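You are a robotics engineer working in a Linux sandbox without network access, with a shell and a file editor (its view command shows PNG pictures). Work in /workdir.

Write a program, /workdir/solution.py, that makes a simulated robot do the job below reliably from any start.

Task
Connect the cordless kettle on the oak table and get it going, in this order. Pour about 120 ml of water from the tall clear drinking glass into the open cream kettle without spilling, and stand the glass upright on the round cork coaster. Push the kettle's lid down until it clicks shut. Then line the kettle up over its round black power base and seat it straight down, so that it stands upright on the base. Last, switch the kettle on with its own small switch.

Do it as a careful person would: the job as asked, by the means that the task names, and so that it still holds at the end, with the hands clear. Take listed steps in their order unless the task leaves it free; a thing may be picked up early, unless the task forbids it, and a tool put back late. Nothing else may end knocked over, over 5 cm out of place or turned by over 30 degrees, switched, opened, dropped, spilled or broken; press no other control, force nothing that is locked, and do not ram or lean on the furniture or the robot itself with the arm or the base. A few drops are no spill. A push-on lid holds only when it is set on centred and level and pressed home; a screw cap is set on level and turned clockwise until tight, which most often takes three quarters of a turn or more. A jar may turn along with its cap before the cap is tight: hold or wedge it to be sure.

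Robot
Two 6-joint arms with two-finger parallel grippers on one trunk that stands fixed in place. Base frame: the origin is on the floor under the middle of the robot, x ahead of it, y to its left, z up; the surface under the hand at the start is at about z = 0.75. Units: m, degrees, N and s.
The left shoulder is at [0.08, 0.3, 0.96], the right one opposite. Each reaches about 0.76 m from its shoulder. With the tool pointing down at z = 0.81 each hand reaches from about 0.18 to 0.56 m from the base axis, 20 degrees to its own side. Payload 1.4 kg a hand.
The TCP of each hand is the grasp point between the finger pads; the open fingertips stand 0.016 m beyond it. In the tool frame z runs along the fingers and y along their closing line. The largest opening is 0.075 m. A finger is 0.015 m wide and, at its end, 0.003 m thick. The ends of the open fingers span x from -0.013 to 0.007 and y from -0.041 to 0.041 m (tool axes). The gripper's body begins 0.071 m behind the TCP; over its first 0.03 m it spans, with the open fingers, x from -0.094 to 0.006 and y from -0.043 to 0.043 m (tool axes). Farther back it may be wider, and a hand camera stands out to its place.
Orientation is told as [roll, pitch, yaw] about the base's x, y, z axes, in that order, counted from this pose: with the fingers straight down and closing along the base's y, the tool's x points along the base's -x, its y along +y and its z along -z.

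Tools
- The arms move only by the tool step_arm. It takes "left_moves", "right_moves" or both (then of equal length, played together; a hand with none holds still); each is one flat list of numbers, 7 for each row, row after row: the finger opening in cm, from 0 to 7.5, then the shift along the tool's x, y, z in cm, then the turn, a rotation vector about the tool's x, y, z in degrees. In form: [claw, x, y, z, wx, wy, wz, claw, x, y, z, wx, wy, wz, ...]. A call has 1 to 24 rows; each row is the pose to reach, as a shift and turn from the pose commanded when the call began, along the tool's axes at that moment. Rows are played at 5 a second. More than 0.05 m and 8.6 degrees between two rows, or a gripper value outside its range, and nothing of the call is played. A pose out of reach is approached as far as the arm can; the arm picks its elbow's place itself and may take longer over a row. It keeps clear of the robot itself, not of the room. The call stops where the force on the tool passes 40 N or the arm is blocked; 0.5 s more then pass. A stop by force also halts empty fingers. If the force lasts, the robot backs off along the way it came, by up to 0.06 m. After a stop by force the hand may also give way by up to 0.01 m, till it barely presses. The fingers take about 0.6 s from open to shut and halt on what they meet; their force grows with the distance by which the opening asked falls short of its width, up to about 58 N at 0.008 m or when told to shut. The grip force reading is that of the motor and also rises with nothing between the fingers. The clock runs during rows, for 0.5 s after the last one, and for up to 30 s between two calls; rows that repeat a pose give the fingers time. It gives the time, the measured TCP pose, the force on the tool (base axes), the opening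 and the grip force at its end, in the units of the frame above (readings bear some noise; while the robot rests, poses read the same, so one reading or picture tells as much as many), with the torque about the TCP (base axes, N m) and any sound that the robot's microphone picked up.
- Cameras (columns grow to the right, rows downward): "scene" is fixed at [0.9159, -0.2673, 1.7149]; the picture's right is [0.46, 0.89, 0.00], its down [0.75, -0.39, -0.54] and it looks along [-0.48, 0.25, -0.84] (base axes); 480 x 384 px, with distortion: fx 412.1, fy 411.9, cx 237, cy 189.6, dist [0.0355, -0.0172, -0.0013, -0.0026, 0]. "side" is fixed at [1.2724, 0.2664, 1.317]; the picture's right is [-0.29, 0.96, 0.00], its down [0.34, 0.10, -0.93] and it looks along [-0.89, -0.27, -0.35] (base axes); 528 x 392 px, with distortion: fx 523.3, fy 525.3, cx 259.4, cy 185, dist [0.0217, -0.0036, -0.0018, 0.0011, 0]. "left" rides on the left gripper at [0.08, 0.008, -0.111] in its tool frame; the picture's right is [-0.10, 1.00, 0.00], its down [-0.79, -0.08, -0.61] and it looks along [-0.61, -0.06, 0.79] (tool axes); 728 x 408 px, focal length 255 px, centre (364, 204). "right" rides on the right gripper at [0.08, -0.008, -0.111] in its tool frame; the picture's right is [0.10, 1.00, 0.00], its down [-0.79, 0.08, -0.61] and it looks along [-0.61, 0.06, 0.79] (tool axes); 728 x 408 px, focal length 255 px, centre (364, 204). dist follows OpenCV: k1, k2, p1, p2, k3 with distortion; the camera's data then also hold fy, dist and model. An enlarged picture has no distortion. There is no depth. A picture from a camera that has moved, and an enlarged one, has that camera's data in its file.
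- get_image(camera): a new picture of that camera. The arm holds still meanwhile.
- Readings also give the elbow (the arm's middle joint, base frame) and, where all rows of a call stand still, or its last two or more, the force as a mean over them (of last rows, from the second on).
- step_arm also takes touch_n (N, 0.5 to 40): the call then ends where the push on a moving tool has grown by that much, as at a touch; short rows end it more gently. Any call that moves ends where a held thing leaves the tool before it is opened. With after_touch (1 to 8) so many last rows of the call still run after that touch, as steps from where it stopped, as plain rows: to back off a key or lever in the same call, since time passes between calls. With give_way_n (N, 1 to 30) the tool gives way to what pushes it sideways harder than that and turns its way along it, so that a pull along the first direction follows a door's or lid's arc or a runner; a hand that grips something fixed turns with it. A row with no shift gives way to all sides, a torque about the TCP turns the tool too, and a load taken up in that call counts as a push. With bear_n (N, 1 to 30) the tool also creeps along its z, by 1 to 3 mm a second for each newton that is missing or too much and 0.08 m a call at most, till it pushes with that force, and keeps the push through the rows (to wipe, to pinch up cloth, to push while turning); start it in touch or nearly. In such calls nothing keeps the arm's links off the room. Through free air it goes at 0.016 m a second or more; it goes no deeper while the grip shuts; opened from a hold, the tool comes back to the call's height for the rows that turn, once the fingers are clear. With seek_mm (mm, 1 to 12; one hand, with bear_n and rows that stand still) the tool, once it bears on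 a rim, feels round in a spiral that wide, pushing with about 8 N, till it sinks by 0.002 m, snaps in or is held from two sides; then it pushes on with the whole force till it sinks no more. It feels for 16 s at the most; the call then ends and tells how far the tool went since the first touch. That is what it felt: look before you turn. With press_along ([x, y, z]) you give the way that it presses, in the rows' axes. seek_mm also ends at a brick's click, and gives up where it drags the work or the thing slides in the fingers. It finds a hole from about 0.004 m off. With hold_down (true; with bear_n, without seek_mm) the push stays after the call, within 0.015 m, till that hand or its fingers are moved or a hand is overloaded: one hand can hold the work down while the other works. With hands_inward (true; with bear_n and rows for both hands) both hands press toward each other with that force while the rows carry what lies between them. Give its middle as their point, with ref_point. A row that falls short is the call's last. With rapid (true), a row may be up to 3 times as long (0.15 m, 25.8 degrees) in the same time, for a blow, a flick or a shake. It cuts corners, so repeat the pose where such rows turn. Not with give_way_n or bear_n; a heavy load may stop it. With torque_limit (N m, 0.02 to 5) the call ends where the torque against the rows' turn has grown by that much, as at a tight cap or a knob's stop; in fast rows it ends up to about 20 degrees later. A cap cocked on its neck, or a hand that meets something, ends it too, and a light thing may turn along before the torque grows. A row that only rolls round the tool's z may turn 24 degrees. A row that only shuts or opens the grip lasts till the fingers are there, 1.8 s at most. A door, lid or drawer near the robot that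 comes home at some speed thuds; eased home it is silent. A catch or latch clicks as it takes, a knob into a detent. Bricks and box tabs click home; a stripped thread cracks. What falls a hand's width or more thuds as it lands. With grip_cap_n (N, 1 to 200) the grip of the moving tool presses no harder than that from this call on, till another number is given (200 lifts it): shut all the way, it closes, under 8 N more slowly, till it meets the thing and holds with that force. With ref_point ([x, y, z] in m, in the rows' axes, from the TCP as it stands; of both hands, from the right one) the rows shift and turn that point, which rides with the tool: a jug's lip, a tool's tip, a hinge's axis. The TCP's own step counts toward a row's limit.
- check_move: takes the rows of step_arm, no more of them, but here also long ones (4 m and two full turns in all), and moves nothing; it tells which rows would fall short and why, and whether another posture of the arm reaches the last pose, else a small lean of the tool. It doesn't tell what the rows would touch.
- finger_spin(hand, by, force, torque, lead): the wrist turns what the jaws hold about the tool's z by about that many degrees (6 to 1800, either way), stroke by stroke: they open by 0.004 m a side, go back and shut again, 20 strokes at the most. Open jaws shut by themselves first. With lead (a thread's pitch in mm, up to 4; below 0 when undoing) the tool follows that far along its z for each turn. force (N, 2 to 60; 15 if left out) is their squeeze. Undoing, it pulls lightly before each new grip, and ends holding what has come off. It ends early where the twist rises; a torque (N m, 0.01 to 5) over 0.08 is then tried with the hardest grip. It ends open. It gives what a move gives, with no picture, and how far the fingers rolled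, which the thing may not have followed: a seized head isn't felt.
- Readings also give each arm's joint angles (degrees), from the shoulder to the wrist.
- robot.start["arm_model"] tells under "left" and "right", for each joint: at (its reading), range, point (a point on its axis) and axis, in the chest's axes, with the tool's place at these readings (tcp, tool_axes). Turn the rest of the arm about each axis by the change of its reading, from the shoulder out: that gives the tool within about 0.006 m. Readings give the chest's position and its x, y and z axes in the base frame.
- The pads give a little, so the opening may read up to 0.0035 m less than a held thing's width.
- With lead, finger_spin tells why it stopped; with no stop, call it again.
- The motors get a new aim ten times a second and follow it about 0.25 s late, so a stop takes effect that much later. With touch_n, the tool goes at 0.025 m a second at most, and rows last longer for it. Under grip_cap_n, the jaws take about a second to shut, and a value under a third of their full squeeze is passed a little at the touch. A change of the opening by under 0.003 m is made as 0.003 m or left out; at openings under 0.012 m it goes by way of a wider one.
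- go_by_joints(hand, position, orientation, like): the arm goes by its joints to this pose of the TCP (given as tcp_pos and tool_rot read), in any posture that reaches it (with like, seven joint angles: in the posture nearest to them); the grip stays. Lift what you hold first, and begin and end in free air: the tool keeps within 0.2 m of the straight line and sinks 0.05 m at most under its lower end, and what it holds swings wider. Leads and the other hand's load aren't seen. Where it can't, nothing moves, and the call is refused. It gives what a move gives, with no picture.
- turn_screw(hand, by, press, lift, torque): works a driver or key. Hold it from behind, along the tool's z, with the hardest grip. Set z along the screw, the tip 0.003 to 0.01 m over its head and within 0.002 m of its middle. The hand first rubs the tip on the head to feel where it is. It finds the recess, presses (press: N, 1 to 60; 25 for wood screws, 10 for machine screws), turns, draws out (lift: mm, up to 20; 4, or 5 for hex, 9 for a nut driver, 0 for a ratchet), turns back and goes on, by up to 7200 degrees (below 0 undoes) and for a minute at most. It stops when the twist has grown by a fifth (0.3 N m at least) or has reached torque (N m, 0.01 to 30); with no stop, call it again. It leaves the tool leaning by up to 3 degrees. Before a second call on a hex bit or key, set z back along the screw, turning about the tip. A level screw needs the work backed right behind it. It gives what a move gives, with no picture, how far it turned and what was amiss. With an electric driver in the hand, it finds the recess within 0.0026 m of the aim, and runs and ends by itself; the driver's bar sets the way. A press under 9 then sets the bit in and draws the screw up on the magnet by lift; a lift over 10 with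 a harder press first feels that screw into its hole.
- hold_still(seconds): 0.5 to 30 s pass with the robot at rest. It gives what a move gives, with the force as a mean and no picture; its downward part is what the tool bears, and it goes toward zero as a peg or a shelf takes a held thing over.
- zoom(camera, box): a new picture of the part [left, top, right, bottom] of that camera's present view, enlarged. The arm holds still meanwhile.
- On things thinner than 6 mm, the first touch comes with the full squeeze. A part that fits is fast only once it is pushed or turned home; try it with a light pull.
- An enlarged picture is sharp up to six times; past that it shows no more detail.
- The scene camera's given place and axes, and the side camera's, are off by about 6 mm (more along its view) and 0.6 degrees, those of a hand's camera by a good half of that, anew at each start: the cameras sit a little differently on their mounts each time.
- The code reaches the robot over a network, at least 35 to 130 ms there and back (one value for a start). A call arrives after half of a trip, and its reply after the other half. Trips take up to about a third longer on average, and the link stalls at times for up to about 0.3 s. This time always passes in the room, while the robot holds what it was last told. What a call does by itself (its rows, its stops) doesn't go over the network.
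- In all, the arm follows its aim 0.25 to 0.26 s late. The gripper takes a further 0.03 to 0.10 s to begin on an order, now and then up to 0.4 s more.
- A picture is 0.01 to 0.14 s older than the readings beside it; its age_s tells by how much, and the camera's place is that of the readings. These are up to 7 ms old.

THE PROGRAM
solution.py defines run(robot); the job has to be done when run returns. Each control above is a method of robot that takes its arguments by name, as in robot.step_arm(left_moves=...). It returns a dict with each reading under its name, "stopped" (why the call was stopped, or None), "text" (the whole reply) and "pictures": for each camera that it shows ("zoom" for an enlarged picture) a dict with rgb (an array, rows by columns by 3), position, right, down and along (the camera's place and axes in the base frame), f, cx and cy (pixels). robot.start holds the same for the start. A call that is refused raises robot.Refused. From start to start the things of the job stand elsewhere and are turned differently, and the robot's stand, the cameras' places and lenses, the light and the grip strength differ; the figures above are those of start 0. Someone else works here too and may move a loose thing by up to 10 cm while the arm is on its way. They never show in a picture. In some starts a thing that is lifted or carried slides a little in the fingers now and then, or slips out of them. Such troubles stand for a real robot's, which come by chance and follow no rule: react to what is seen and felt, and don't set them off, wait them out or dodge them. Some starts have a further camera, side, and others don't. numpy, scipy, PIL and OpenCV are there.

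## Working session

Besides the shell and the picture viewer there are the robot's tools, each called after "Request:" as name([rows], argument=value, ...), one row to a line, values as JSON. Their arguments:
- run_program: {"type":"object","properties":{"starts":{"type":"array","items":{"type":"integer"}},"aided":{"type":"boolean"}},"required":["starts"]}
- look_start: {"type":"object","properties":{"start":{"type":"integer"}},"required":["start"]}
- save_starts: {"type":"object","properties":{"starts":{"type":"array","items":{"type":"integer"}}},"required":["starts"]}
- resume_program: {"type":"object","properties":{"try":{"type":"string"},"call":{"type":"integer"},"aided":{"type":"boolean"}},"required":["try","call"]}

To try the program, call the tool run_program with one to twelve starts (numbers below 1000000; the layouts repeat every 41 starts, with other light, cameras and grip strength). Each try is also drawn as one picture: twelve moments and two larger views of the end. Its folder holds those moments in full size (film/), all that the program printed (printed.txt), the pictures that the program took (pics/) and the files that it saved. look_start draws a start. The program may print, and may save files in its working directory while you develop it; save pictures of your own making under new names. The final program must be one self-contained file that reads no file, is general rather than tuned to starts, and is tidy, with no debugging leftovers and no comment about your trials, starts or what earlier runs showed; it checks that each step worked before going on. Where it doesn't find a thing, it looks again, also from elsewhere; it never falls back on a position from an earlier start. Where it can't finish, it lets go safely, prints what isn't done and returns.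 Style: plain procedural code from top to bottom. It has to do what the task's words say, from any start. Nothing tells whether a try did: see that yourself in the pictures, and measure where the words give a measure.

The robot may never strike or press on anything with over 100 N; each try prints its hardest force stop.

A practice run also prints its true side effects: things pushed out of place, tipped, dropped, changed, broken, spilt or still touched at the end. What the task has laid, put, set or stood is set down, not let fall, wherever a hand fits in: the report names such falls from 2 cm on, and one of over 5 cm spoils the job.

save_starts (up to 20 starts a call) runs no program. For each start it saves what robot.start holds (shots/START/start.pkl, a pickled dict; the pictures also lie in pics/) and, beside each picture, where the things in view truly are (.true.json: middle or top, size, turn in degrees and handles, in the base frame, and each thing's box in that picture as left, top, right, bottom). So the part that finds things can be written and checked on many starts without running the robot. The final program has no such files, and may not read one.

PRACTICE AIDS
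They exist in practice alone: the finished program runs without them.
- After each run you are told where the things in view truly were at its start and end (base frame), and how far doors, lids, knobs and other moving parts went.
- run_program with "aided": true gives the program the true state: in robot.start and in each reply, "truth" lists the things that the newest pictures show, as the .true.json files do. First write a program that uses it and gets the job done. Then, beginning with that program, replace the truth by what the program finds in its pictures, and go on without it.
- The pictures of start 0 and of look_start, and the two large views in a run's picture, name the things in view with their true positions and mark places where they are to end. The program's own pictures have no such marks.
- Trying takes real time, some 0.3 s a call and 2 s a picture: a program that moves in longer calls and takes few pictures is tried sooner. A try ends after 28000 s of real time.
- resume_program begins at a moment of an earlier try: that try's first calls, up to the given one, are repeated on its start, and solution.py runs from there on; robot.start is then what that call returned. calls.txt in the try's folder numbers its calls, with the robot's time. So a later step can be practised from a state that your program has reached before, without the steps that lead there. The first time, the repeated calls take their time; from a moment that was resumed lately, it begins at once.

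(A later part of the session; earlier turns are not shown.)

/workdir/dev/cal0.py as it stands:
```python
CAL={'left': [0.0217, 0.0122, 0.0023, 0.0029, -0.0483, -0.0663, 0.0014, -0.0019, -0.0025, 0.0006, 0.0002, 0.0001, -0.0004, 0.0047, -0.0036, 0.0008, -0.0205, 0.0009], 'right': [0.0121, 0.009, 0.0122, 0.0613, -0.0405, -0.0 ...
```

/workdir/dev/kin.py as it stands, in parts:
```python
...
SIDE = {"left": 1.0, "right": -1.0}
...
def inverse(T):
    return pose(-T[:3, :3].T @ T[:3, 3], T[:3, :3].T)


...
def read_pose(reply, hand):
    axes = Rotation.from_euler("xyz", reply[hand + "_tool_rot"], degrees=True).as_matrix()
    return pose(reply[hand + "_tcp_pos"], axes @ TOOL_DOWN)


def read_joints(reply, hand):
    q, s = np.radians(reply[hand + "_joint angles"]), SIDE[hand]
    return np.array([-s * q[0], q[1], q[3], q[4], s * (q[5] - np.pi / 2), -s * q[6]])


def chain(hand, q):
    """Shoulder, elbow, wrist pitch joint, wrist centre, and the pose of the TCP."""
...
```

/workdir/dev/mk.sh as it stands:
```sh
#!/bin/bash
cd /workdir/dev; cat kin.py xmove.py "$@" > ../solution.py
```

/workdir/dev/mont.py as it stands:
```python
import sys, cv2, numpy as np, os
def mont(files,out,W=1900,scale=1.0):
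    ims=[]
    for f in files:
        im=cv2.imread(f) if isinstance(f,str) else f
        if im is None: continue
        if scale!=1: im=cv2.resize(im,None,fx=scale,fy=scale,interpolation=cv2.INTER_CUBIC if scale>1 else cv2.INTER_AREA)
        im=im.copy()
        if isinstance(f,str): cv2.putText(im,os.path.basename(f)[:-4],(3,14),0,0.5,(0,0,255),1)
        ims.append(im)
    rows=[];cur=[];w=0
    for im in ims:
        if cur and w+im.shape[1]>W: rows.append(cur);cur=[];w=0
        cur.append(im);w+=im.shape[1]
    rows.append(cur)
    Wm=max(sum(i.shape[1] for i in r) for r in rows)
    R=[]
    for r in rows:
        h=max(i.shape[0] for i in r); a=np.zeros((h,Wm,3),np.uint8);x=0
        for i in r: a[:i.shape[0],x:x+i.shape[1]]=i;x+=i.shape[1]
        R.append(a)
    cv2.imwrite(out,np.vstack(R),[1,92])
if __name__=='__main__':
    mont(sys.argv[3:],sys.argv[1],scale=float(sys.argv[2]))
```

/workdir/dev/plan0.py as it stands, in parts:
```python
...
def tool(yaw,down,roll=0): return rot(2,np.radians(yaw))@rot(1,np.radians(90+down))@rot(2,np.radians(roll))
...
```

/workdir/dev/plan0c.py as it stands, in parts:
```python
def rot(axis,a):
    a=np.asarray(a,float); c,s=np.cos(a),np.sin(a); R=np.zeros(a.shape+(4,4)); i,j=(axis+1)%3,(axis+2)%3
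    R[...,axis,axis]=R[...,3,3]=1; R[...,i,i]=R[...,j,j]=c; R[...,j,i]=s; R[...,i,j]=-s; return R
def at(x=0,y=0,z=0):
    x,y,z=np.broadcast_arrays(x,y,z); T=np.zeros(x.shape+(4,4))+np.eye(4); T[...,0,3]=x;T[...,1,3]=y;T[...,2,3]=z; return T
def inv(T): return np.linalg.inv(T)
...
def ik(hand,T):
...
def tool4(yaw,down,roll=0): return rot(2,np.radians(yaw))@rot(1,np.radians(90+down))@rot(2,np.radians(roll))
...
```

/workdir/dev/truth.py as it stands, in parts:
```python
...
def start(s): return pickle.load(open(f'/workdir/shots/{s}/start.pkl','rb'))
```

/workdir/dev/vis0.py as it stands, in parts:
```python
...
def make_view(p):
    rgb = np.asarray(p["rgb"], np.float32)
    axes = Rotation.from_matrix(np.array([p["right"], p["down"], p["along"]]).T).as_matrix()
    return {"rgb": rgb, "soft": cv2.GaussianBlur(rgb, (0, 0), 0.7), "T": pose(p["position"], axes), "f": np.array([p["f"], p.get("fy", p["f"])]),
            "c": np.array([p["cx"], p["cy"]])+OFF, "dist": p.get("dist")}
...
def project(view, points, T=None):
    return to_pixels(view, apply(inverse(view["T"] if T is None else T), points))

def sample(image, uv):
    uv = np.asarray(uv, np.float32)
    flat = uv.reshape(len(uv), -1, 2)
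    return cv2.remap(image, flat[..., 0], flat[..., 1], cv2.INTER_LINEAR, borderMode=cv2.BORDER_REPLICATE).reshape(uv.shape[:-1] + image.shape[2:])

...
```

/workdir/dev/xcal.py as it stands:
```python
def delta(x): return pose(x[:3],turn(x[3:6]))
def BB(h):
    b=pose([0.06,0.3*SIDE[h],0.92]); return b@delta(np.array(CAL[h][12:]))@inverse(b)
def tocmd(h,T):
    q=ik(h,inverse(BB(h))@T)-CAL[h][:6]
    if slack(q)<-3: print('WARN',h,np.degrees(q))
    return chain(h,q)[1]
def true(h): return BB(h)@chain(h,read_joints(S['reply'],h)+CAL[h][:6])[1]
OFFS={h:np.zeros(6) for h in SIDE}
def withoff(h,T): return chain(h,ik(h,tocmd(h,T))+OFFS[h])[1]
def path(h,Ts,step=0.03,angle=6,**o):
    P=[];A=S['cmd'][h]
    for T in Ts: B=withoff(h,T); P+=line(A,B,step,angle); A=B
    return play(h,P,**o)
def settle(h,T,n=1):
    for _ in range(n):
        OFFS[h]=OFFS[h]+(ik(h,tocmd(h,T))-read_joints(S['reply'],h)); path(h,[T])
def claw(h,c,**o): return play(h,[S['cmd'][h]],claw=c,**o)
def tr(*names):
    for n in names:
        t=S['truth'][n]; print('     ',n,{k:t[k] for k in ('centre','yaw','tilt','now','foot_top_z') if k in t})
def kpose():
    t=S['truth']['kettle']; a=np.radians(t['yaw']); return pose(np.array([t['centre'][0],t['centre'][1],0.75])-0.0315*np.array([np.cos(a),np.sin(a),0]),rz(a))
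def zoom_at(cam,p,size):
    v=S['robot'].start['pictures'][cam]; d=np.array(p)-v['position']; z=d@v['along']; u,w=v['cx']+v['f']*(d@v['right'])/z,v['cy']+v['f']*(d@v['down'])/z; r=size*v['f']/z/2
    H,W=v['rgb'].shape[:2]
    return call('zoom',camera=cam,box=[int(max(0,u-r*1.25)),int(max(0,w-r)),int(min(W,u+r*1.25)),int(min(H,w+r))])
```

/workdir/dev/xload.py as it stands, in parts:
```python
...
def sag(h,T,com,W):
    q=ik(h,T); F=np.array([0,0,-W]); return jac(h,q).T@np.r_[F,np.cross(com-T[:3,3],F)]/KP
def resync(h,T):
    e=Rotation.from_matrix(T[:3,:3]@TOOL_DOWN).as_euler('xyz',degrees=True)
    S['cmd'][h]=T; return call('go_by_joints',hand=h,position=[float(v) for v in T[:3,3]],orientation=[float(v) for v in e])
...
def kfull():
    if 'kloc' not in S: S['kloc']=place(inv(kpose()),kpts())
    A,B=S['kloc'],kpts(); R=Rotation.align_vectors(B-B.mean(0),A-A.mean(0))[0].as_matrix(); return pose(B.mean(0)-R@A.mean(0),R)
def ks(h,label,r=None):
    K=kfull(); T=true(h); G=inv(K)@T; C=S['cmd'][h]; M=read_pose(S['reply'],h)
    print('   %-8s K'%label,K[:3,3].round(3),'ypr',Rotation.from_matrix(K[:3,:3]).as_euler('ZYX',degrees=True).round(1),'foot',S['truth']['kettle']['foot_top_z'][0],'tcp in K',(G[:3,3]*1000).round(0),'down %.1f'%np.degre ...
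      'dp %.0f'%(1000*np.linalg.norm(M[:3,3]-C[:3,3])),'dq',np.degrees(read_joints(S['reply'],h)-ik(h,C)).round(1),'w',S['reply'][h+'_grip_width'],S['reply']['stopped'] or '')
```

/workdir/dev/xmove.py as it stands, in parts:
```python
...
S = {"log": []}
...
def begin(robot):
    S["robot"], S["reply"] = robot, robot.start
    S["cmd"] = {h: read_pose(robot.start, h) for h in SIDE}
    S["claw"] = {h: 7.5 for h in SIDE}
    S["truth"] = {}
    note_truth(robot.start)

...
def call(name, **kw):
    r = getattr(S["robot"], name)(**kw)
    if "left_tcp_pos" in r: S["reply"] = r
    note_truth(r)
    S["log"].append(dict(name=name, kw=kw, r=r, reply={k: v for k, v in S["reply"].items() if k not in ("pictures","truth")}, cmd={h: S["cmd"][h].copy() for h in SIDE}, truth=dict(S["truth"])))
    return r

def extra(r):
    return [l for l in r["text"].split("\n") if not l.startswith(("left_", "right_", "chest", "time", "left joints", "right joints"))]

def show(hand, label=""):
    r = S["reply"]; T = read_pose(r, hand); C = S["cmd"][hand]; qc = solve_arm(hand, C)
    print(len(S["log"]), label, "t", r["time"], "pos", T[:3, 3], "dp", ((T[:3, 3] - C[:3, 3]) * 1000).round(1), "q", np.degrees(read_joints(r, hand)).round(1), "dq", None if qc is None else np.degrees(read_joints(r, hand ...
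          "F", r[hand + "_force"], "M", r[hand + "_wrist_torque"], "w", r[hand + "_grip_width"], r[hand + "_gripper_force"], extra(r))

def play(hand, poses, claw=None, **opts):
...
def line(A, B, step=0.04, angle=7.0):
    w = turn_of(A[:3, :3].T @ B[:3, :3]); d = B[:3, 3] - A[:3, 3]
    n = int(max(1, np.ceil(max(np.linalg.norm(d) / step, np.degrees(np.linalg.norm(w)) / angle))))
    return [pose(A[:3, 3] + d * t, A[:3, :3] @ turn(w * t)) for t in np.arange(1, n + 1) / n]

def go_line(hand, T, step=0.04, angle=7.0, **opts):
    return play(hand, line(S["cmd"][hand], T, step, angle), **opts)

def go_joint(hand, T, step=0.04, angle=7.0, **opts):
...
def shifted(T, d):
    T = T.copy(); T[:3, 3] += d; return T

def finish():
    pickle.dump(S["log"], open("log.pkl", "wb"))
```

Request:
run_program(starts=[0], aided=true)

```text
start 0: the program ran to its end; ended at 111 s after 88 calls; force stops 0; side effects: none; picture: runs/011_start0/film.png
truly, at the start (base frame, m): tall glass middle [0.517, -0.22, 0.838], turned -179.0 degrees; kettle middle [0.548, -0.017, 0.848], turned 136.0 degrees; coaster middle [0.619, -0.216, 0.753], turned 92.0 degrees; kettle lid middle [0.532, -0.002, 1.006], turned to 81.8 degrees (shut 0.0, open 82.0); kettle base top [0.431, 0.361, 0.767], turned -53.0 degrees; kettle switch middle [0.598, 0.069, 0.772], turned to 0.0 degrees (shut 0.0, open 14.0); sugar bowl lid middle [0.43, -0.36, 0.826], turned 90.0 degrees; sugar bowl middle [0.43, -0.36, 0.782], turned 90.0 degrees; kettle base middle [0.431, 0.361, 0.761], turned -53.0 degrees; kettle base cord middle [0.451, 0.4, 0.79]; kettle plug middle [0.42, 0.508, 0.89], turned 0.0 degrees; water jug middle [0.45, -0.6, 0.855], turned 120.0 degrees; upholstery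 button middle [0.675, -0.39, 0.758], turned 90.0 degrees; iron plug middle [0.67, 0.508, 0.89], turned 0.0 degrees; lid middle [0.71, -0.6, 0.839], turned 90.0 degrees; dial middle [0.6, -0.68, 0.798], turned to 0.0 degrees (shut 0.0, open 355.0)
truly, at the end (base frame, m): tall glass middle [0.626, -0.218, 0.844], turned -144.0 degrees; kettle middle [0.476, 0.041, 0.848], turned 94.0 degrees; coaster middle [0.619, -0.216, 0.753], turned 91.0 degrees; kettle lid middle [0.478, 0.014, 0.949], turned to -0.0 degrees (shut 0.0, open 82.0); kettle base top [0.431, 0.361, 0.767], turned -53.0 degrees; kettle switch middle [0.57, 0.073, 0.772], turned to 0.0 degrees (shut 0.0, open 14.0); sugar bowl lid middle [0.43, -0.36, 0.826], turned 90.0 degrees; sugar bowl middle [0.43, -0.36, 0.782], turned 90.0 degrees; kettle base cord middle [0.451, 0.4, 0.79]; kettle base middle [0.431, 0.361, 0.761], turned -53.0 degrees; kettle plug middle [0.42, 0.508, 0.89], turned 0.0 degrees; water jug middle [0.45, -0.6, 0.855], turned 120.0 degrees; iron heat dial middle [0.83, 0.185, 0.835], turned to 0.0 degrees (shut 0.0, open 270.0); iron plug middle [0.67, 0.508, 0.89], turned 0.0 degrees; iron middle [0.83, 0.17, 0.832], turned 90.0 degrees
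truly, parts that move: kettle lid turns from 0 (shut) to 82 (open) degrees: 81.8 at the start, -0 to 81.8 on the way, -0 at the end; kettle switch turns from 0 (shut) to 14 (open) degrees: 0 at the start, 0 to 0 on the way, 0 at the end; dial turns from 0 (shut) to 355 (open) degrees: 0 at the start, 0 to 0 on the way, 0 at the end; iron heat dial turns from 0 (shut) to 270 (open) degrees: 0 at the start, 0 to 0 on the way, 0 at the end
yaw': -78.0, 'tilt': 75, 'foot_top_z': [0.944, 1.049]}
      tall glass {'centre': [0.507, -0.099, 0.996], 'yaw': -78.0, 'tilt': 75, 'foot_top_z': [0.944, 1.049]}
      61.6 None tool true 1.5      tall glass {'centre': [0.515, -0.114, 0.93], 'yaw': -76.0, 'tilt': 1, 'foot_top_z': [0.841, 1.018]}
      64.8 None tool true 65.0      tall glass {'centre': [0.509, -0.101, 0.984], 'yaw': -77.0, 'tilt': 63, 'foot_top_z': [0.917, 1.051]}
      67.5 None tool true 81.0      tall glass {'centre': [0.508, -0.099, 1.004], 'yaw': -80.0, 'tilt': 79, 'foot_top_z': [0.957, 1.051]}
      tall glass {'centre': [0.508, -0.099, 1.004], 'yaw': -81.0, 'tilt': 79, 'foot_top_z': [0.957, 1.051]}
      76.0 None tool true 1.7      tall glass {'centre': [0.517, -0.111, 0.93], 'yaw': -79.0, 'tilt': 4, 'foot_top_z': [0.839, 1.02]}
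      79.3 None tool true 64.9      tall glass {'centre': [0.511, -0.1, 0.986], 'yaw': -83.0, 'tilt': 62, 'foot_top_z': [0.915, 1.057]}
      82.0 None tool true 83.9      tall glass {'centre': [0.51, -0.1, 1.01], 'yaw': -97.0, 'tilt': 81, 'foot_top_z': [0.963, 1.056]}
      tall glass {'centre': [0.51, -0.099, 1.01], 'yaw': -97.0, 'tilt': 81, 'foot_top_z': [0.963, 1.056]}
      90.7 None tool true 2.0      tall glass {'centre': [0.517, -0.112, 0.932], 'yaw': -79.0, 'tilt': 4, 'foot_top_z': [0.842, 1.023]}
      94.1 None tool true 0.3      tall glass {'centre': [0.62, -0.22, 0.874], 'yaw': -144.0, 'tilt': 2, 'foot_top_z': [0.784, 0.964]}
      95.7 None tool true 0.2      tall glass {'centre': [0.623, -0.219, 0.858], 'yaw': -144.0, 'tilt': 3, 'foot_top_z': [0.768, 0.947]}
      96.8 None tool true 0.3      tall glass {'centre': [0.625, -0.219, 0.851], 'yaw': -144.0, 'tilt': 3, 'foot_top_z': [0.761, 0.941]}
      98.4 None tool true 0.5      tall glass {'centre': [0.622, -0.219, 0.845], 'yaw': -144.0, 'tilt': 2, 'foot_top_z': [0.755, 0.934]}
      99.8 None tool true 0.4      tall glass {'centre': [0.622, -0.219, 0.845], 'yaw': -144.0, 'tilt': 2, 'foot_top_z': [0.755, 0.934]}
      tall glass {'centre': [0.626, -0.218, 0.844], 'yaw': -144.0, 'tilt': 0, 'foot_top_z': [0.756, 0.932]}
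      tall glass {'centre': [0.626, -0.218, 0.844], 'yaw': -144.0, 'tilt': 0, 'foot_top_z': [0.756, 0.932]}
87 lid t 109.2 pos [0.4726 0.0534 1.0373] dp [-3.3  2.2  0.7] q [-23.6  18.3  79.7  41.5 -29.7  35. ] dq [ 0.2 -0.6  0.6  0.5 -0.3  0.2] F [-3.7, 2.2, -1.9] M [0.01, 0.05, -0.06] w 0.0597 0.0 ['heard: click']
      kettle lid {'centre': [0.478, 0.014, 0.949], 'now': -0.0}
```

```bash
cd /workdir; cut -c1-170 runs/011_start0/printed.txt | sed -n 11,26p; cd runs/011_start0/pics; ls *right.png; python3 /workdir/dev/mont.py /workdir/v/a.jpg 0.75 $(ls *right.png | sed -n '2,7p;10,13p;15,17p;20,22p;25,26p')
```

```text
      kettle lid {'centre': [0.474, 0.063, 1.006], 'now': 81.8}
23 grip t 26.3 pos [ 0.5122 -0.2166  0.8588] dp [-1.5  1.6  2.5] q [ 23.   25.4 127.9 -29.3 -44.2  30.6] dq [ 0.2 -0.6  0.4 -0.   0.1 -0.1] F [-2.6, 0.2, 1.3] M [0.03, 0.
      tall glass {'centre': [0.516, -0.221, 0.838], 'yaw': -180.0, 'tilt': 0, 'foot_top_z': [0.75, 0.926]}
      27.8 None tool true 0.2      tall glass {'centre': [0.521, -0.22, 0.896], 'yaw': 180.0, 'tilt': 1, 'foot_top_z': [0.807, 0.985]}
      32.9 None tool true 0.5      tall glass {'centre': [0.512, -0.114, 0.924], 'yaw': -76.0, 'tilt': 2, 'foot_top_z': [0.835, 1.014]}
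      36.1 None tool true 64.8      tall glass {'centre': [0.509, -0.101, 0.985], 'yaw': -76.0, 'tilt': 63, 'foot_top_z': [0.918, 1.052]}
      38.8 None tool true 72.6      tall glass {'centre': [0.508, -0.1, 0.993], 'yaw': -78.0, 'tilt': 71, 'foot_top_z': [0.935, 1.051]}
      tall glass {'centre': [0.508, -0.1, 0.993], 'yaw': -78.0, 'tilt': 71, 'foot_top_z': [0.935, 1.051]}
      47.0 None tool true 1.6      tall glass {'centre': [0.516, -0.113, 0.929], 'yaw': -76.0, 'tilt': 1, 'foot_top_z': [0.841, 1.017]}
      50.4 None tool true 64.8      tall glass {'centre': [0.508, -0.1, 0.985], 'yaw': -76.0, 'tilt': 63, 'foot_top_z': [0.918, 1.052]}
      53.1 None tool true 76.7      tall glass {'centre': [0.507, -0.1, 0.996], 'yaw': -78.0, 'tilt': 75, 'foot_top_z': [0.944, 1.049]}
      tall glass {'centre': [0.507, -0.099, 0.996], 'yaw': -78.0, 'tilt': 75, 'foot_top_z': [0.944, 1.049]}
      61.6 None tool true 1.5      tall glass {'centre': [0.515, -0.114, 0.93], 'yaw': -76.0, 'tilt': 1, 'foot_top_z': [0.841, 1.018]}
      64.8 None tool true 65.0      tall glass {'centre': [0.509, -0.101, 0.984], 'yaw': -77.0, 'tilt': 63, 'foot_top_z': [0.917, 1.051]}
      67.5 None tool true 81.0      tall glass {'centre': [0.508, -0.099, 1.004], 'yaw': -80.0, 'tilt': 79, 'foot_top_z': [0.957, 1.051]}
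      tall glass {'centre': [0.508, -0.099, 1.004], 'yaw': -81.0, 'tilt': 79, 'foot_top_z': [0.957, 1.051]}
000_right.png
021_right.png
025_right.png
028_right.png
030_right.png
033_right.png
035_right.png
038_right.png
041_right.png
043_right.png
047_right.png
049_right.png
052_right.png
055_right.png
057_right.png
061_right.png
063_right.png
066_right.png
069_right.png
071_right.png
075_right.png
077_right.png
080_right.png
083_right.png
085_right.png
089_right.png
```

View /workdir/v/a.jpg

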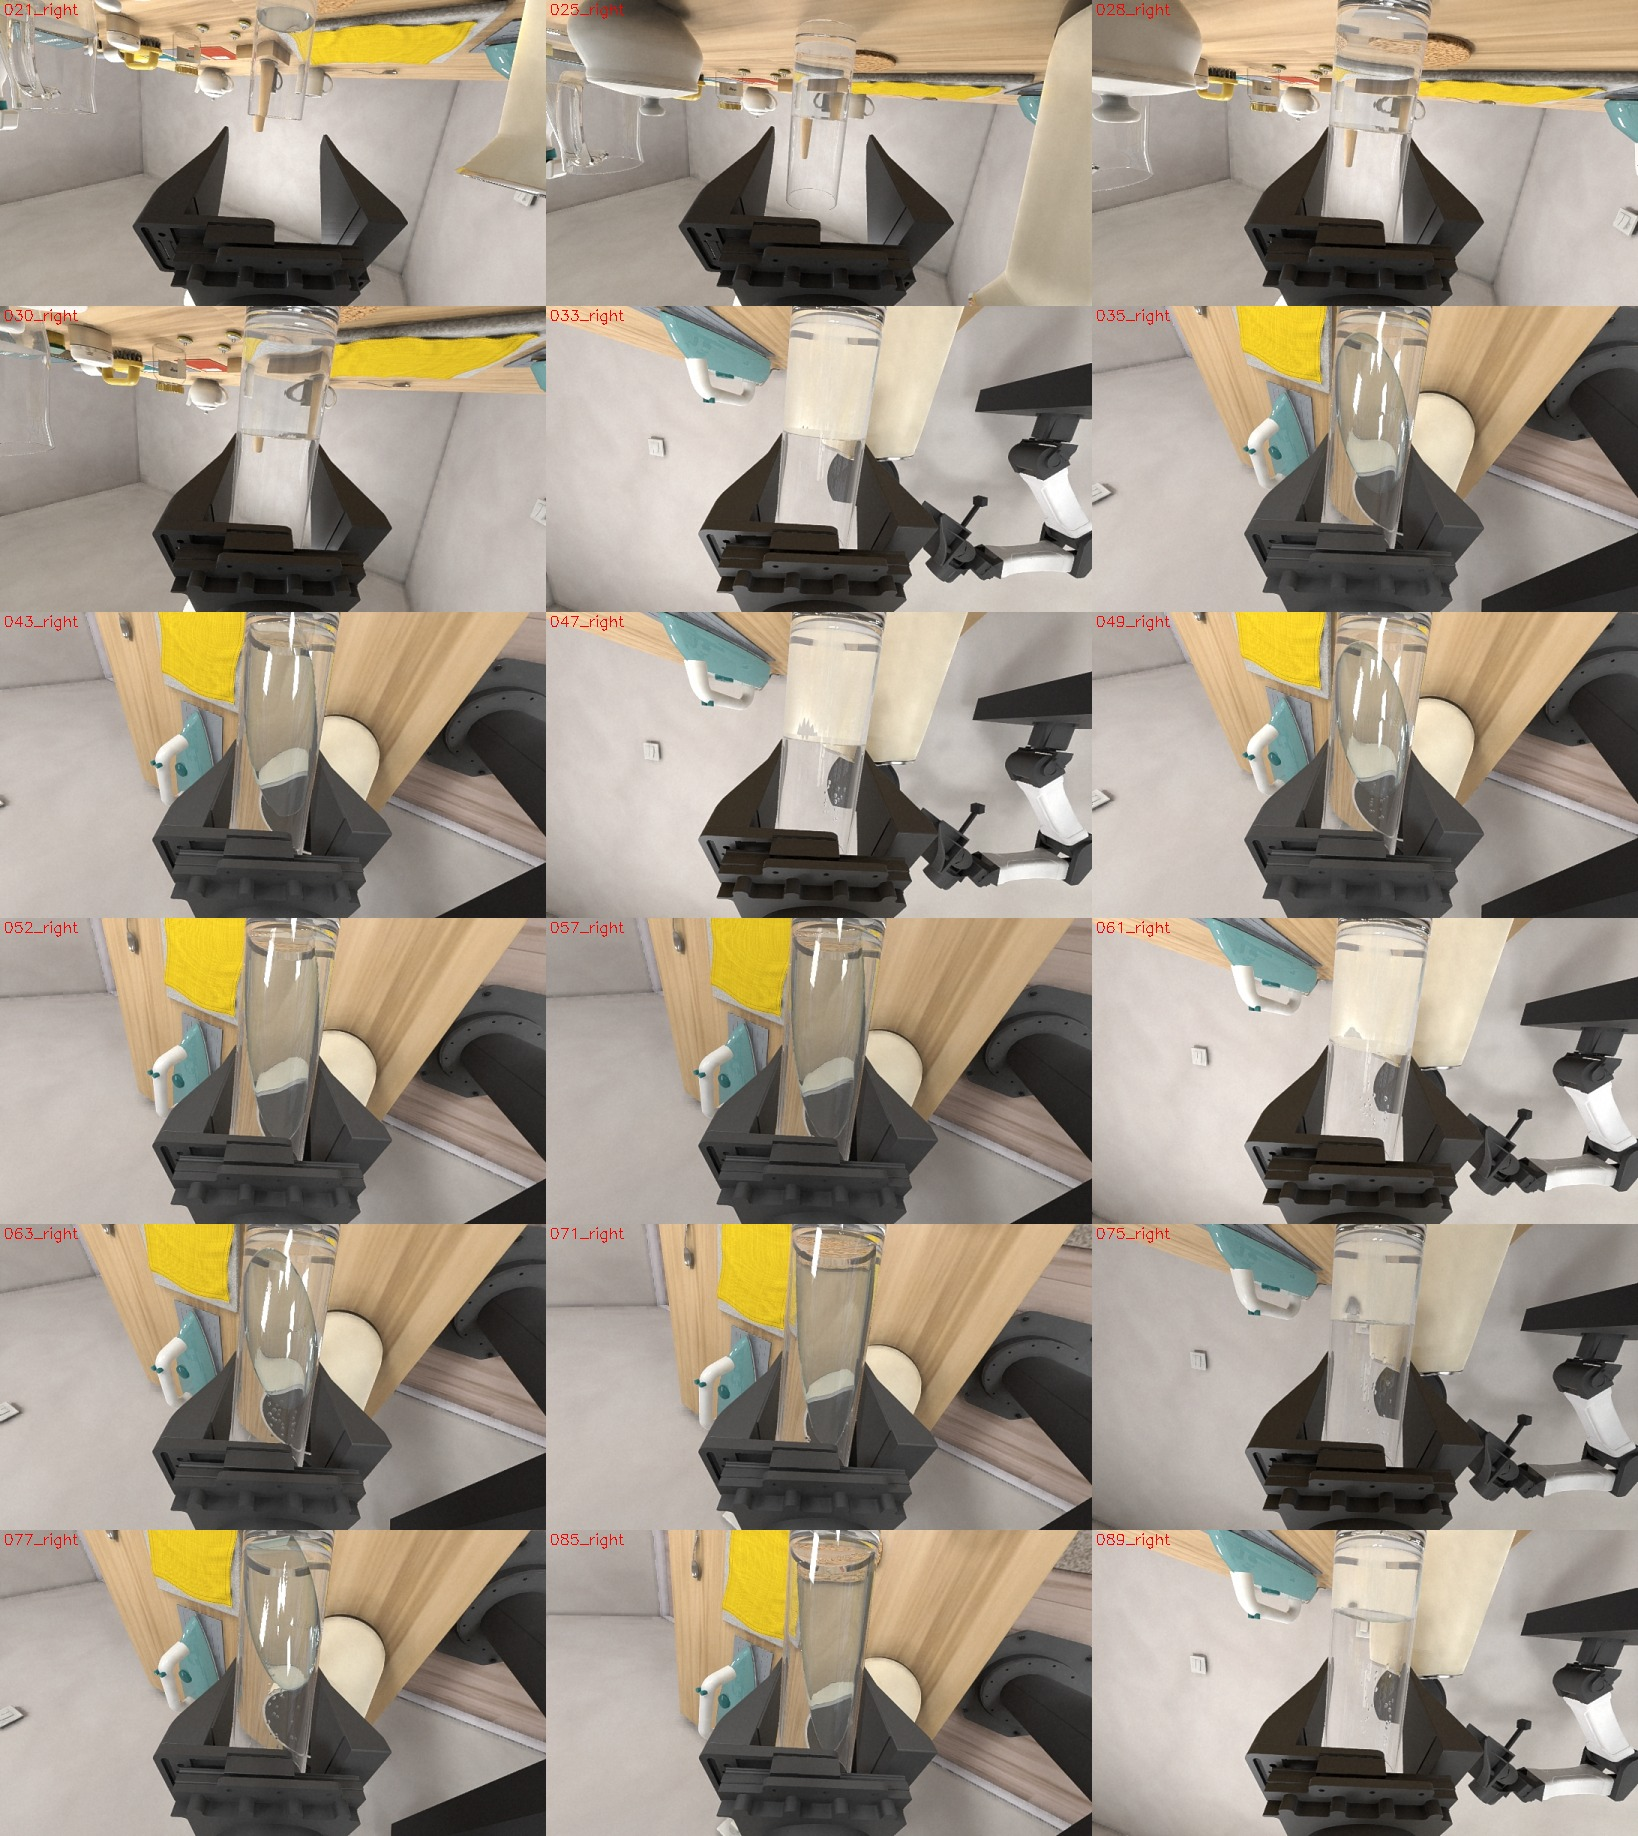

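```bash
cd /workdir; python3 - <<'E'
import cv2,numpy as np
ims=[cv2.resize(cv2.imread(f'runs/011_start0/pics/{n:03d}_right.png')[0:230,295:465],None,fx=2,fy=2,interpolation=cv2.INTER_CUBIC) for n in (28,30,33,47,61,75,89)]
cv2.imwrite('v/a.png',np.vstack([np.hstack(ims[:4]),np.hstack(ims[4:]+[ims[0]*0])]))
E
python3 dev/mont.py v/b.jpg 0.8 $(ls runs/011_start0/pics/*zoom.png | sed -n '3p;5p;7p;8p;9p;10p')
```

```text
(no output)
```

View /workdir/v/a.png

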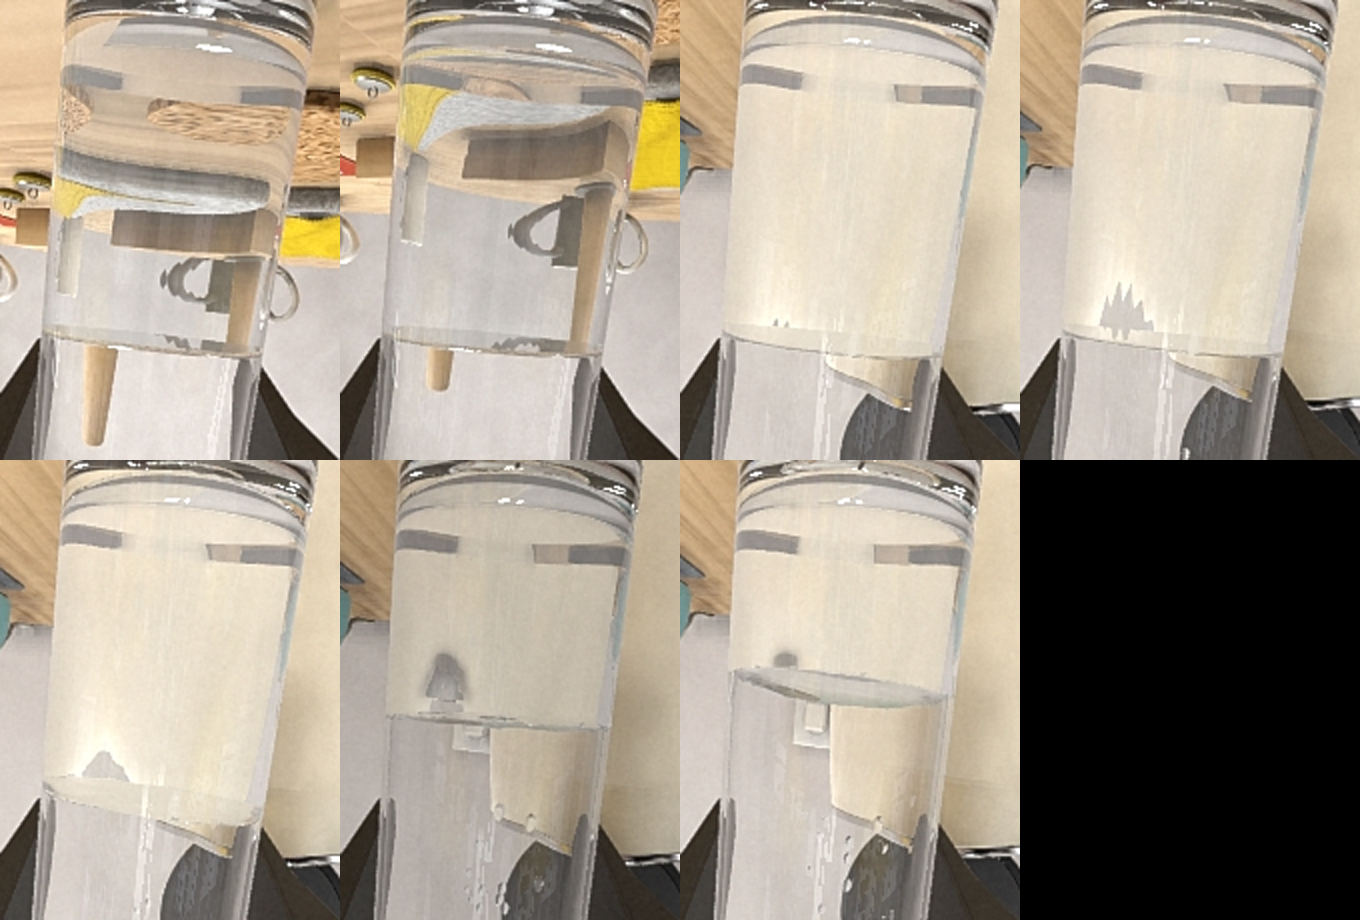

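View /workdir/v/b.jpg

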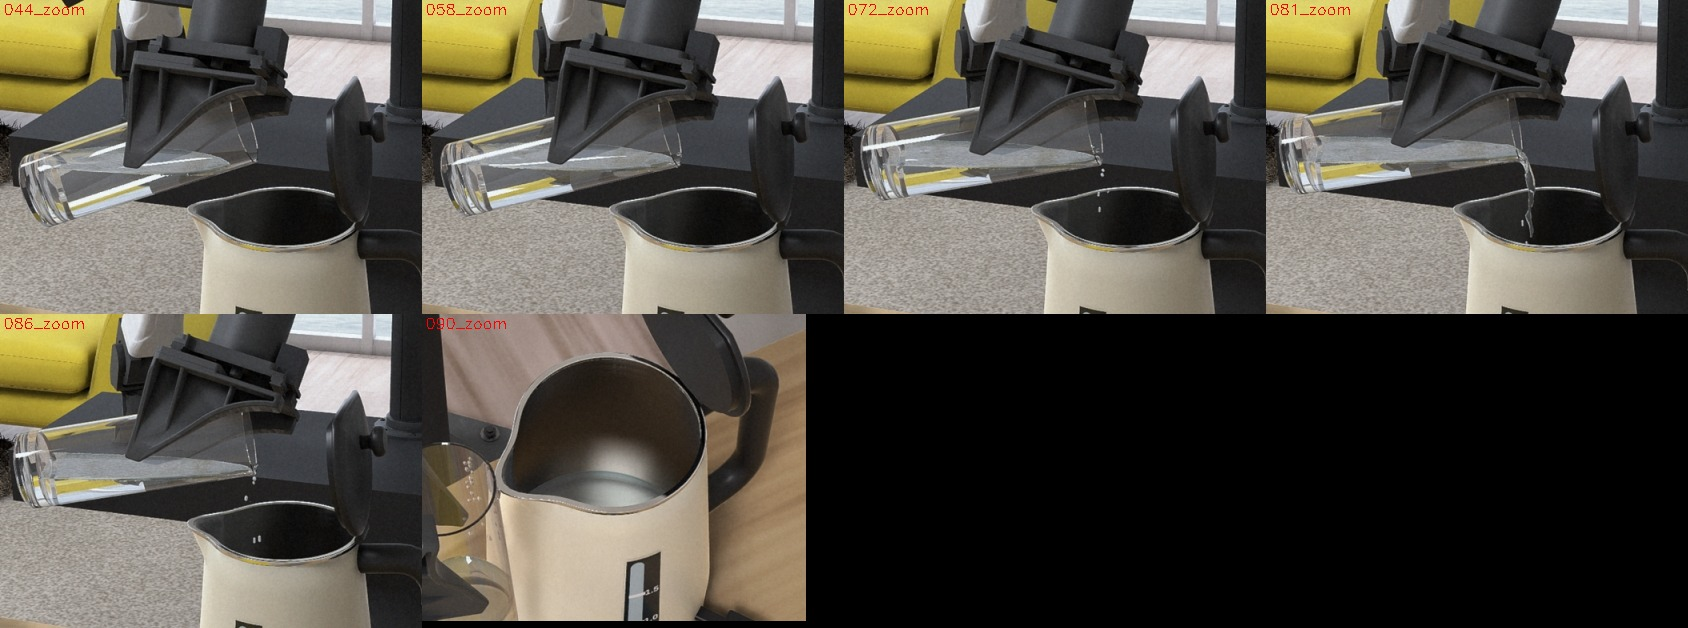

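```bash
cd /workdir; cat > dev/t7.py <<'E'
import sys; sys.path.insert(0,'/workdir/dev')
from vis0 import *; import pickle
from plan0 import at,rot,tool as tool4,inv,ik
exec(open('/workdir/dev/cal0.py').read()); exec(open('/workdir/dev/xcal.py').read())
np.set_printoptions(precision=4,suppress=True,linewidth=200)
log=pickle.load(open('runs/011_start0/log.pkl','rb')); h='right'; out=[]
for i,l in enumerate(log):
    p=l['r'].get('pictures',{}).get('right')
    if p is None: continue
    t=l['truth']['tall glass']
    if t['tilt']>5: continue
    v=make_view(p); T=BB(h)@chain(h,read_joints(l['reply'],h)+CAL[h][:6])[1]; C=T@inverse(read_pose(l['reply'],h))@v['T']@delta(np.array(CAL[h][6:12]))
    g=np.array(t['centre'])-[0,0,0.088]; d=C[:3,3]-g; a0=np.arctan2(d[1],d[0])
    z=np.arange(0.0,0.12,0.0002); a=a0+np.linspace(-1.5,1.5,150)
    P=np.stack([0.029*np.cos(a)[None]+0*z[:,None],0.029*np.sin(a)[None]+0*z[:,None],z[:,None]+0*a],-1)+g
    im=sample(v['rgb'],project(v,P,C))[::-1].astype(np.uint8)[:,:,::-1].copy()
    for zz in range(0,120,10): cv2.line(im,(0,599-zz*5),(8,599-zz*5),(0,0,255)); cv2.putText(im,str(zz),(9,603-zz*5),0,.35,(0,0,255))
    print(i,d,t['tilt']); out.append(im)
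cv2.imwrite('v/a.png',np.hstack(out))
E
python3 dev/t7.py
```

```text
17 [-0.191   0.1002  0.1678] 0
20 [-0.1829  0.0953  0.0684] 0
23 [-0.1258  0.0601  0.0665] 0
25 [-0.1262  0.0609  0.0675] 1
27 [-0.0316 -0.1354  0.0654] 2
39 [-0.0298 -0.1363  0.0673] 1
51 [-0.0303 -0.135   0.0661] 1
63 [-0.0305 -0.1375  0.0668] 4
75 [-0.0302 -0.1363  0.0656] 4
```

View /workdir/v/a.png

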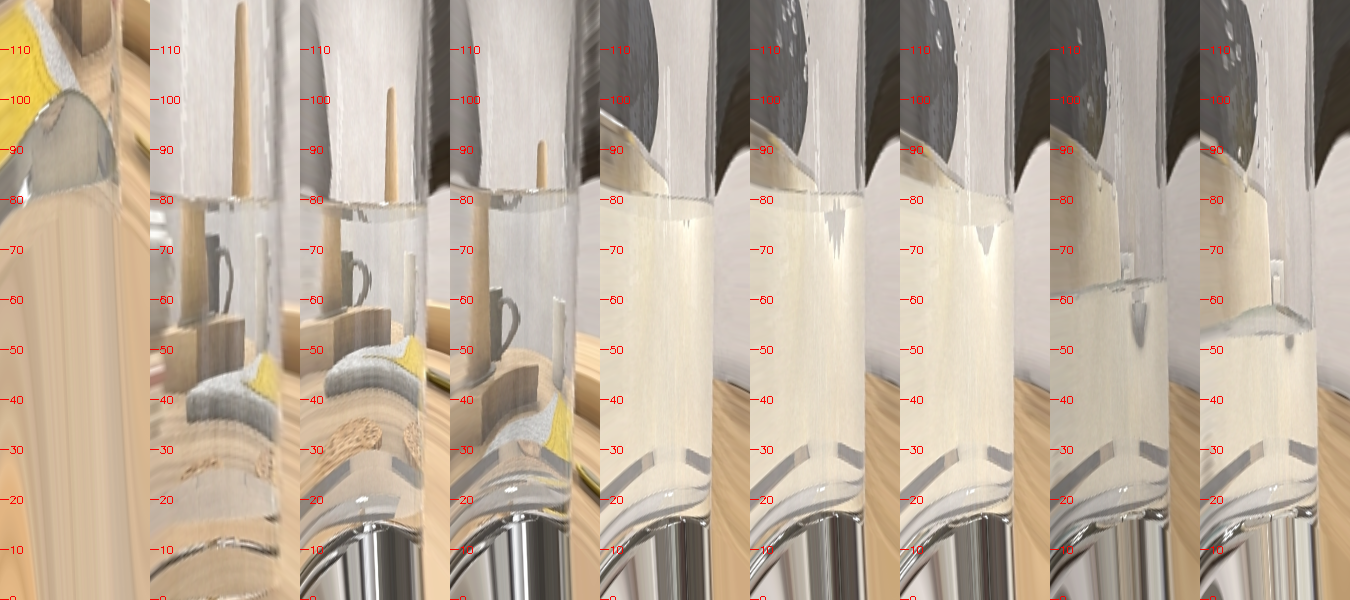

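```bash
cd /workdir/dev; tail -3 ../runs/011_start0/calls.txt | cut -c1-150; cat > e9.py <<'E'
def run(robot):
  R=np.radians
  robot.start=dict(robot.start); begin(robot)
  robot.start['pictures']={c:call('get_image',camera=c)['pictures'][c] for c in ('scene','side')}; kfull()
  try:
    for h in SIDE: resync(h,shifted(read_pose(robot.start,h),[0,0,0.02]))
    h='right'; g=S['truth']['tall glass']['centre']; G0=at(g[0],g[1],0.756)@rot(2,R(5))
    def look(T,box):
        go_joint(h,tocmd(h,T)); call('get_image',camera=h); call('zoom',camera=h,box=box)
    look(G0@at(-0.075,0,0.2)@tool4(0,62),[254,30,474,250])
    look(G0@at(-0.1,0,0.2)@tool4(0,25),[254,30,474,250])
    look(G0@at(-0.1,0,0.08)@tool4(0,18),[284,20,444,150])
    zoom_at('side',[g[0],g[1],0.79],0.09)
    go_line(h,shifted(S['cmd'][h],[-0.05,0,0.2])); go_joint(h,tool([0.3,-0.3,1.05],20,50))
    h='left'; K=kpose(); b=S['truth']['kettle base']['centre']
    g=at(0.068,0,0.125)@tool4(180,50)@at(z=-0.016); T=K@g
    go_joint(h,tocmd(h,at(z=0.04)@T@at(z=-0.08)),claw=4.5); path(h,[T@at(z=-0.04)]); path(h,[T],step=0.015,); ks(h,'in'); play(h,[S['cmd'][h]],claw=2.8); path(h,[K@at(-0.015)@g],step=0.005); ks(h,'press'); claw(h,0); ks(h,'grip')
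    def carry(Ks,Ws,step=0.03,angle=6,**o):
        P=[]
        for A,W in zip(Ks,Ws): OFFS[h]=-sag(h,A@g,(A@[0.01,0,0.09,1])[:3],W); P+=line(P[-1] if P else S['cmd'][h],withoff(h,A@g),step,angle)
        r=play(h,P,**o); print('      rows',len(P),'F',r[h+'_force'],r[h+'_wrist_torque'],extra(r)); return r
    W=11.3; K=kpose(); U=at(z=0.05)@K; B=at(b[0],b[1],0.767)@rot(2,R(222)); print('base',b)
    carry([at(z=z)@K for z in np.linspace(0,0.05,10)],np.minimum(np.linspace(2,16,10),W)); ks(h,'lift'); g=inv(kfull())@true(h); call('get_image',camera=h)
    L=line(U,at(z=0.025)@B,0.02,7); L=[at(z=0.0)@A for A in L]+[at(z=0.04)@B]
    carry(L,[W]*30,0.05,8.5); ks(h,'over'); call('get_image',camera=h); zoom_at('side',[b[0],b[1],0.8],0.25); zoom_at('scene',[b[0],b[1],0.8],0.25)
    for off in ((0,0),(0.006,0),(0,0.010),(-0.014,0)):
        e=np.zeros(3)
        for i in range(2):
            e[:2]+=np.array(b[:2])+off-kfull()[:2,3]
            carry([at(*e)@at(z=z)@B for z in (0.025,0.02,0.03,0.04)],[W]*4); ks(h,'align')
        carry([at(*e)@at(z=z)@B for z in (0.03,0.02,0.01,0.005,0,0,0,0,0,0)],[W,W,W,W,W,9,7,5,2,0]); ks(h,'landed %s'%(off,)); tr('kettle base')
        call('get_image',camera=h); zoom_at('side',[b[0],b[1],0.8],0.25)
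        if off==(-0.014,0): break
        carry([at(*e)@at(z=z)@B for z in np.linspace(0,0.04,10)],np.minimum(np.linspace(2,16,10),W)); ks(h,'lift')
    for d in ((0.02,0),(0,0.01),(0,-0.01),(0,0)): carry([at(*d)@at(*e)@B],[0],0.005); ks(h,'wiggle'); tr('kettle base')
    claw(h,4.5); ks(h,'open'); go_line(h,S['cmd'][h]@at(z=-0.07),step=0.02); ks(h,'off'); OFFS[h]=np.zeros(6); go_line(h,shifted(S['cmd'][h],[0,0,0.03])); claw(h,0)
    K=kfull(); zoom_at('side',[b[0],b[1],0.8],0.25)
    T=K@rot(2,R(-60))@at(0.1165,0,0.026)@tool4(180,45)@at(z=-0.016); print(np.degrees(ik(h,T)))
    go_joint(h,tocmd(h,at(z=0.12)@T@at(z=-0.03))); path(h,[at(z=0.025)@T]); settle(h,at(z=0.025)@T); call('get_image',camera=h); zoom_at('scene',[b[0],b[1],0.8],0.25)
    for z in (0.01,0,-0.005,-0.01,-0.015,-0.02,-0.03,-0.04):
        path(h,[at(z=z)@T],step=0.005); show(h,'press %s'%z); tr('kettle switch'); ks(h,'')
    path(h,[at(z=0.04)@T]); tr('kettle switch'); call('get_image',camera=h); zoom_at('scene',[b[0],b[1],0.8],0.25); zoom_at('side',[b[0],b[1],0.8],0.25)
    path(h,[at(z=0.15)@T@at(z=-0.04)]); call('hold_still',seconds=20); print(extra(S['reply'])); call('get_image',camera='scene'); tr('kettle switch')
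  finally: finish()
E
./mk.sh plan0c.py cal0.py xcal.py xload.py e9.py
```

```text
86 107.2 s step_arm
87 109.2 s step_arm
88 110.6 s step_arm
```

Request:
resume_program(try="011_start0", call=88, aided=true)

```text
start 0: the program ran to its end; ended at 214 s after 80 calls; force stops 0; side effects: none; picture: runs/012_start0/film.png
truly, at the start (base frame, m): tall glass middle [0.517, -0.22, 0.838], turned -179.0 degrees; kettle middle [0.548, -0.017, 0.848], turned 136.0 degrees; coaster middle [0.619, -0.216, 0.753], turned 92.0 degrees; kettle lid middle [0.532, -0.002, 1.006], turned to 81.8 degrees (shut 0.0, open 82.0); kettle base top [0.431, 0.361, 0.767], turned -53.0 degrees; kettle switch middle [0.598, 0.069, 0.772], turned to 0.0 degrees (shut 0.0, open 14.0); sugar bowl lid middle [0.43, -0.36, 0.826], turned 90.0 degrees; sugar bowl middle [0.43, -0.36, 0.782], turned 90.0 degrees; kettle base middle [0.431, 0.361, 0.761], turned -53.0 degrees; kettle base cord middle [0.451, 0.4, 0.79]; kettle plug middle [0.42, 0.508, 0.89], turned 0.0 degrees; water jug middle [0.45, -0.6, 0.855], turned 120.0 degrees; upholstery button middle [0.675, -0.39, 0.758], turned 90.0 degrees; iron plug middle [0.67, 0.508, 0.89], turned 0.0 degrees; lid middle [0.71, -0.6, 0.839], turned 90.0 degrees; dial middle [0.6, -0.68, 0.798], turned to 0.0 degrees (shut 0.0, open 355.0)
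truly, at the end (base frame, m): tall glass middle [0.626, -0.218, 0.844], turned -144.0 degrees; kettle middle [0.406, 0.339, 0.869], turned -155.0 degrees; coaster middle [0.619, -0.216, 0.753], turned 91.0 degrees; kettle lid middle [0.421, 0.353, 0.971], turned to -0.0 degrees (shut 0.0, open 82.0); kettle base top [0.439, 0.366, 0.767], turned -55.0 degrees; kettle switch middle [0.353, 0.415, 0.785], turned to 0.0 degrees (shut 0.0, open 14.0); kettle plug middle [0.42, 0.508, 0.89], turned 0.0 degrees; kettle base cord middle [0.46, 0.406, 0.783]; sugar bowl lid middle [0.43, -0.36, 0.826], turned 90.0 degrees; kettle base middle [0.439, 0.366, 0.761], turned -55.0 degrees; sugar bowl middle [0.43, -0.36, 0.782], turned 90.0 degrees; iron plug middle [0.67, 0.508, 0.89], turned 0.0 degrees; water jug middle [0.45, -0.6, 0.855], turned 120.0 degrees
truly, parts that move: kettle lid turns from 0 (shut) to 82 (open) degrees: 81.8 at the start, -0 to 81.8 on the way, -0 at the end; kettle switch turns from 0 (shut) to 14 (open) degrees: 0 at the start, 0 to 14 on the way, 0 at the end; dial turns from 0 (shut) to 355 (open) degrees: 0 at the start, 0 to 0 on the way, 0 at the end; iron heat dial turns from 0 (shut) to 270 (open) degrees: 0 at the start, 0 to 0 on the way, 0 at the end
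d: click']
      kettle switch {'centre': [0.332, 0.404, 0.779], 'now': 14.0}
            K [0.439 0.371 0.771] ypr [-137.8    3.6    0.5] foot 0.761 tcp in K [  65. -110.   30.] down 44.9 dp 3 dq [ 0.2 -0.3 -0.4  0.5 -0.5  0.2] w 0.0 
69 press -0.01 t 186.9 pos [0.3155 0.4099 0.7915] dp [1.6 1.  3.7] q [ 36.    5.8 159.2 -18.4 -32.5  49.2] dq [ 0.2 -0.8 -0.3  0.7 -0.5  0.2] F [-2.0, 0.1, 4.5] M [-0.01, 0.02, -0.05] w 0.0 39.0 []
      kettle switch {'centre': [0.333, 0.404, 0.778], 'now': 14.0}
            K [0.438 0.371 0.77 ] ypr [-138.3    3.5    1. ] foot 0.761 tcp in K [  65. -110.   28.] down 45.1 dp 4 dq [ 0.2 -0.8 -0.3  0.7 -0.5  0.2] w 0.0 
70 press -0.015 t 187.7 pos [0.3171 0.411  0.789 ] dp [3.4 2.1 6.2] q [ 36.    6.9 159.6 -20.5 -32.6  49.1] dq [ 0.2 -1.4 -0.2  0.6 -0.6  0.1] F [-3.5, -0.2, 9.6] M [-0.02, 0.1, 0.05] w 0.0 38.9 []
      kettle switch {'centre': [0.334, 0.406, 0.776], 'now': 14.0}
            K [0.439 0.37  0.772] ypr [-139.4    4.1    2.6] foot 0.759 tcp in K [  66. -109.   27.] down 46.4 dp 7 dq [ 0.2 -1.4 -0.2  0.6 -0.6  0.1] w 0.0 
71 press -0.02 t 188.5 pos [0.3215 0.4131 0.7884] dp [ 7.9  4.3 10.5] q [ 36.2   8.3 159.6 -23.  -33.1  49.1] dq [ 0.4 -1.7 -0.5  0.1 -1.1  0.1] F [-4.2, -0.7, 12.4] M [-0.09, 0.09, 0.01] w 0.0 38.8 []
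      kettle switch {'centre': [0.339, 0.407, 0.776], 'now': 14.0}
            K [0.442 0.366 0.773] ypr [-141.9    4.3    2.9] foot 0.758 tcp in K [  67. -110.   26.] down 45.9 dp 14 dq [ 0.4 -1.7 -0.5  0.1 -1.1  0.1] w 0.0 
72 press -0.03 t 189.5 pos [0.3325 0.4197 0.7872] dp [19.2 10.9 19.2] q [ 36.3  11.5 159.7 -29.7 -33.7  49.1] dq [ 0.5 -2.1 -0.8 -2.6 -1.6  0.1] F [-3.4, 0.0, 10.0] M [-0.07, 0.01, 0.03] w 0.0 39.3 []
      kettle switch {'centre': [0.351, 0.413, 0.776], 'now': 14.0}
            K [0.445 0.354 0.774] ypr [-152.6    5.1    3.2] foot 0.757 tcp in K [  70. -108.   26.] down 44.5 dp 29 dq [ 0.5 -2.1 -0.8 -2.6 -1.6  0.1] w 0.0 
73 press -0.04 t 190.5 pos [0.336  0.4225 0.7824] dp [23.  13.8 24.3] q [ 36.8  14.6 160.1 -34.6 -34.6  49.1] dq [ 0.9 -2.7 -0.7 -3.6 -2.5  0. ] F [-8.9, 0.0, 18.8] M [-0.14, 0.05, -0.12] w 0.0 39.1 []
      kettle switch {'centre': [0.354, 0.415, 0.773], 'now': 14.0}
            K [0.445 0.35  0.78 ] ypr [-155.9    8.4    6.9] foot 0.751 tcp in K [  70. -108.   26.] down 47.9 dp 36 dq [ 0.9 -2.7 -0.7 -3.6 -2.5  0. ] w 0.0 
      kettle switch {'centre': [0.353, 0.415, 0.785], 'now': 0.0}
[]
      kettle switch {'centre': [0.353, 0.415, 0.785], 'now': 0.0}
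```

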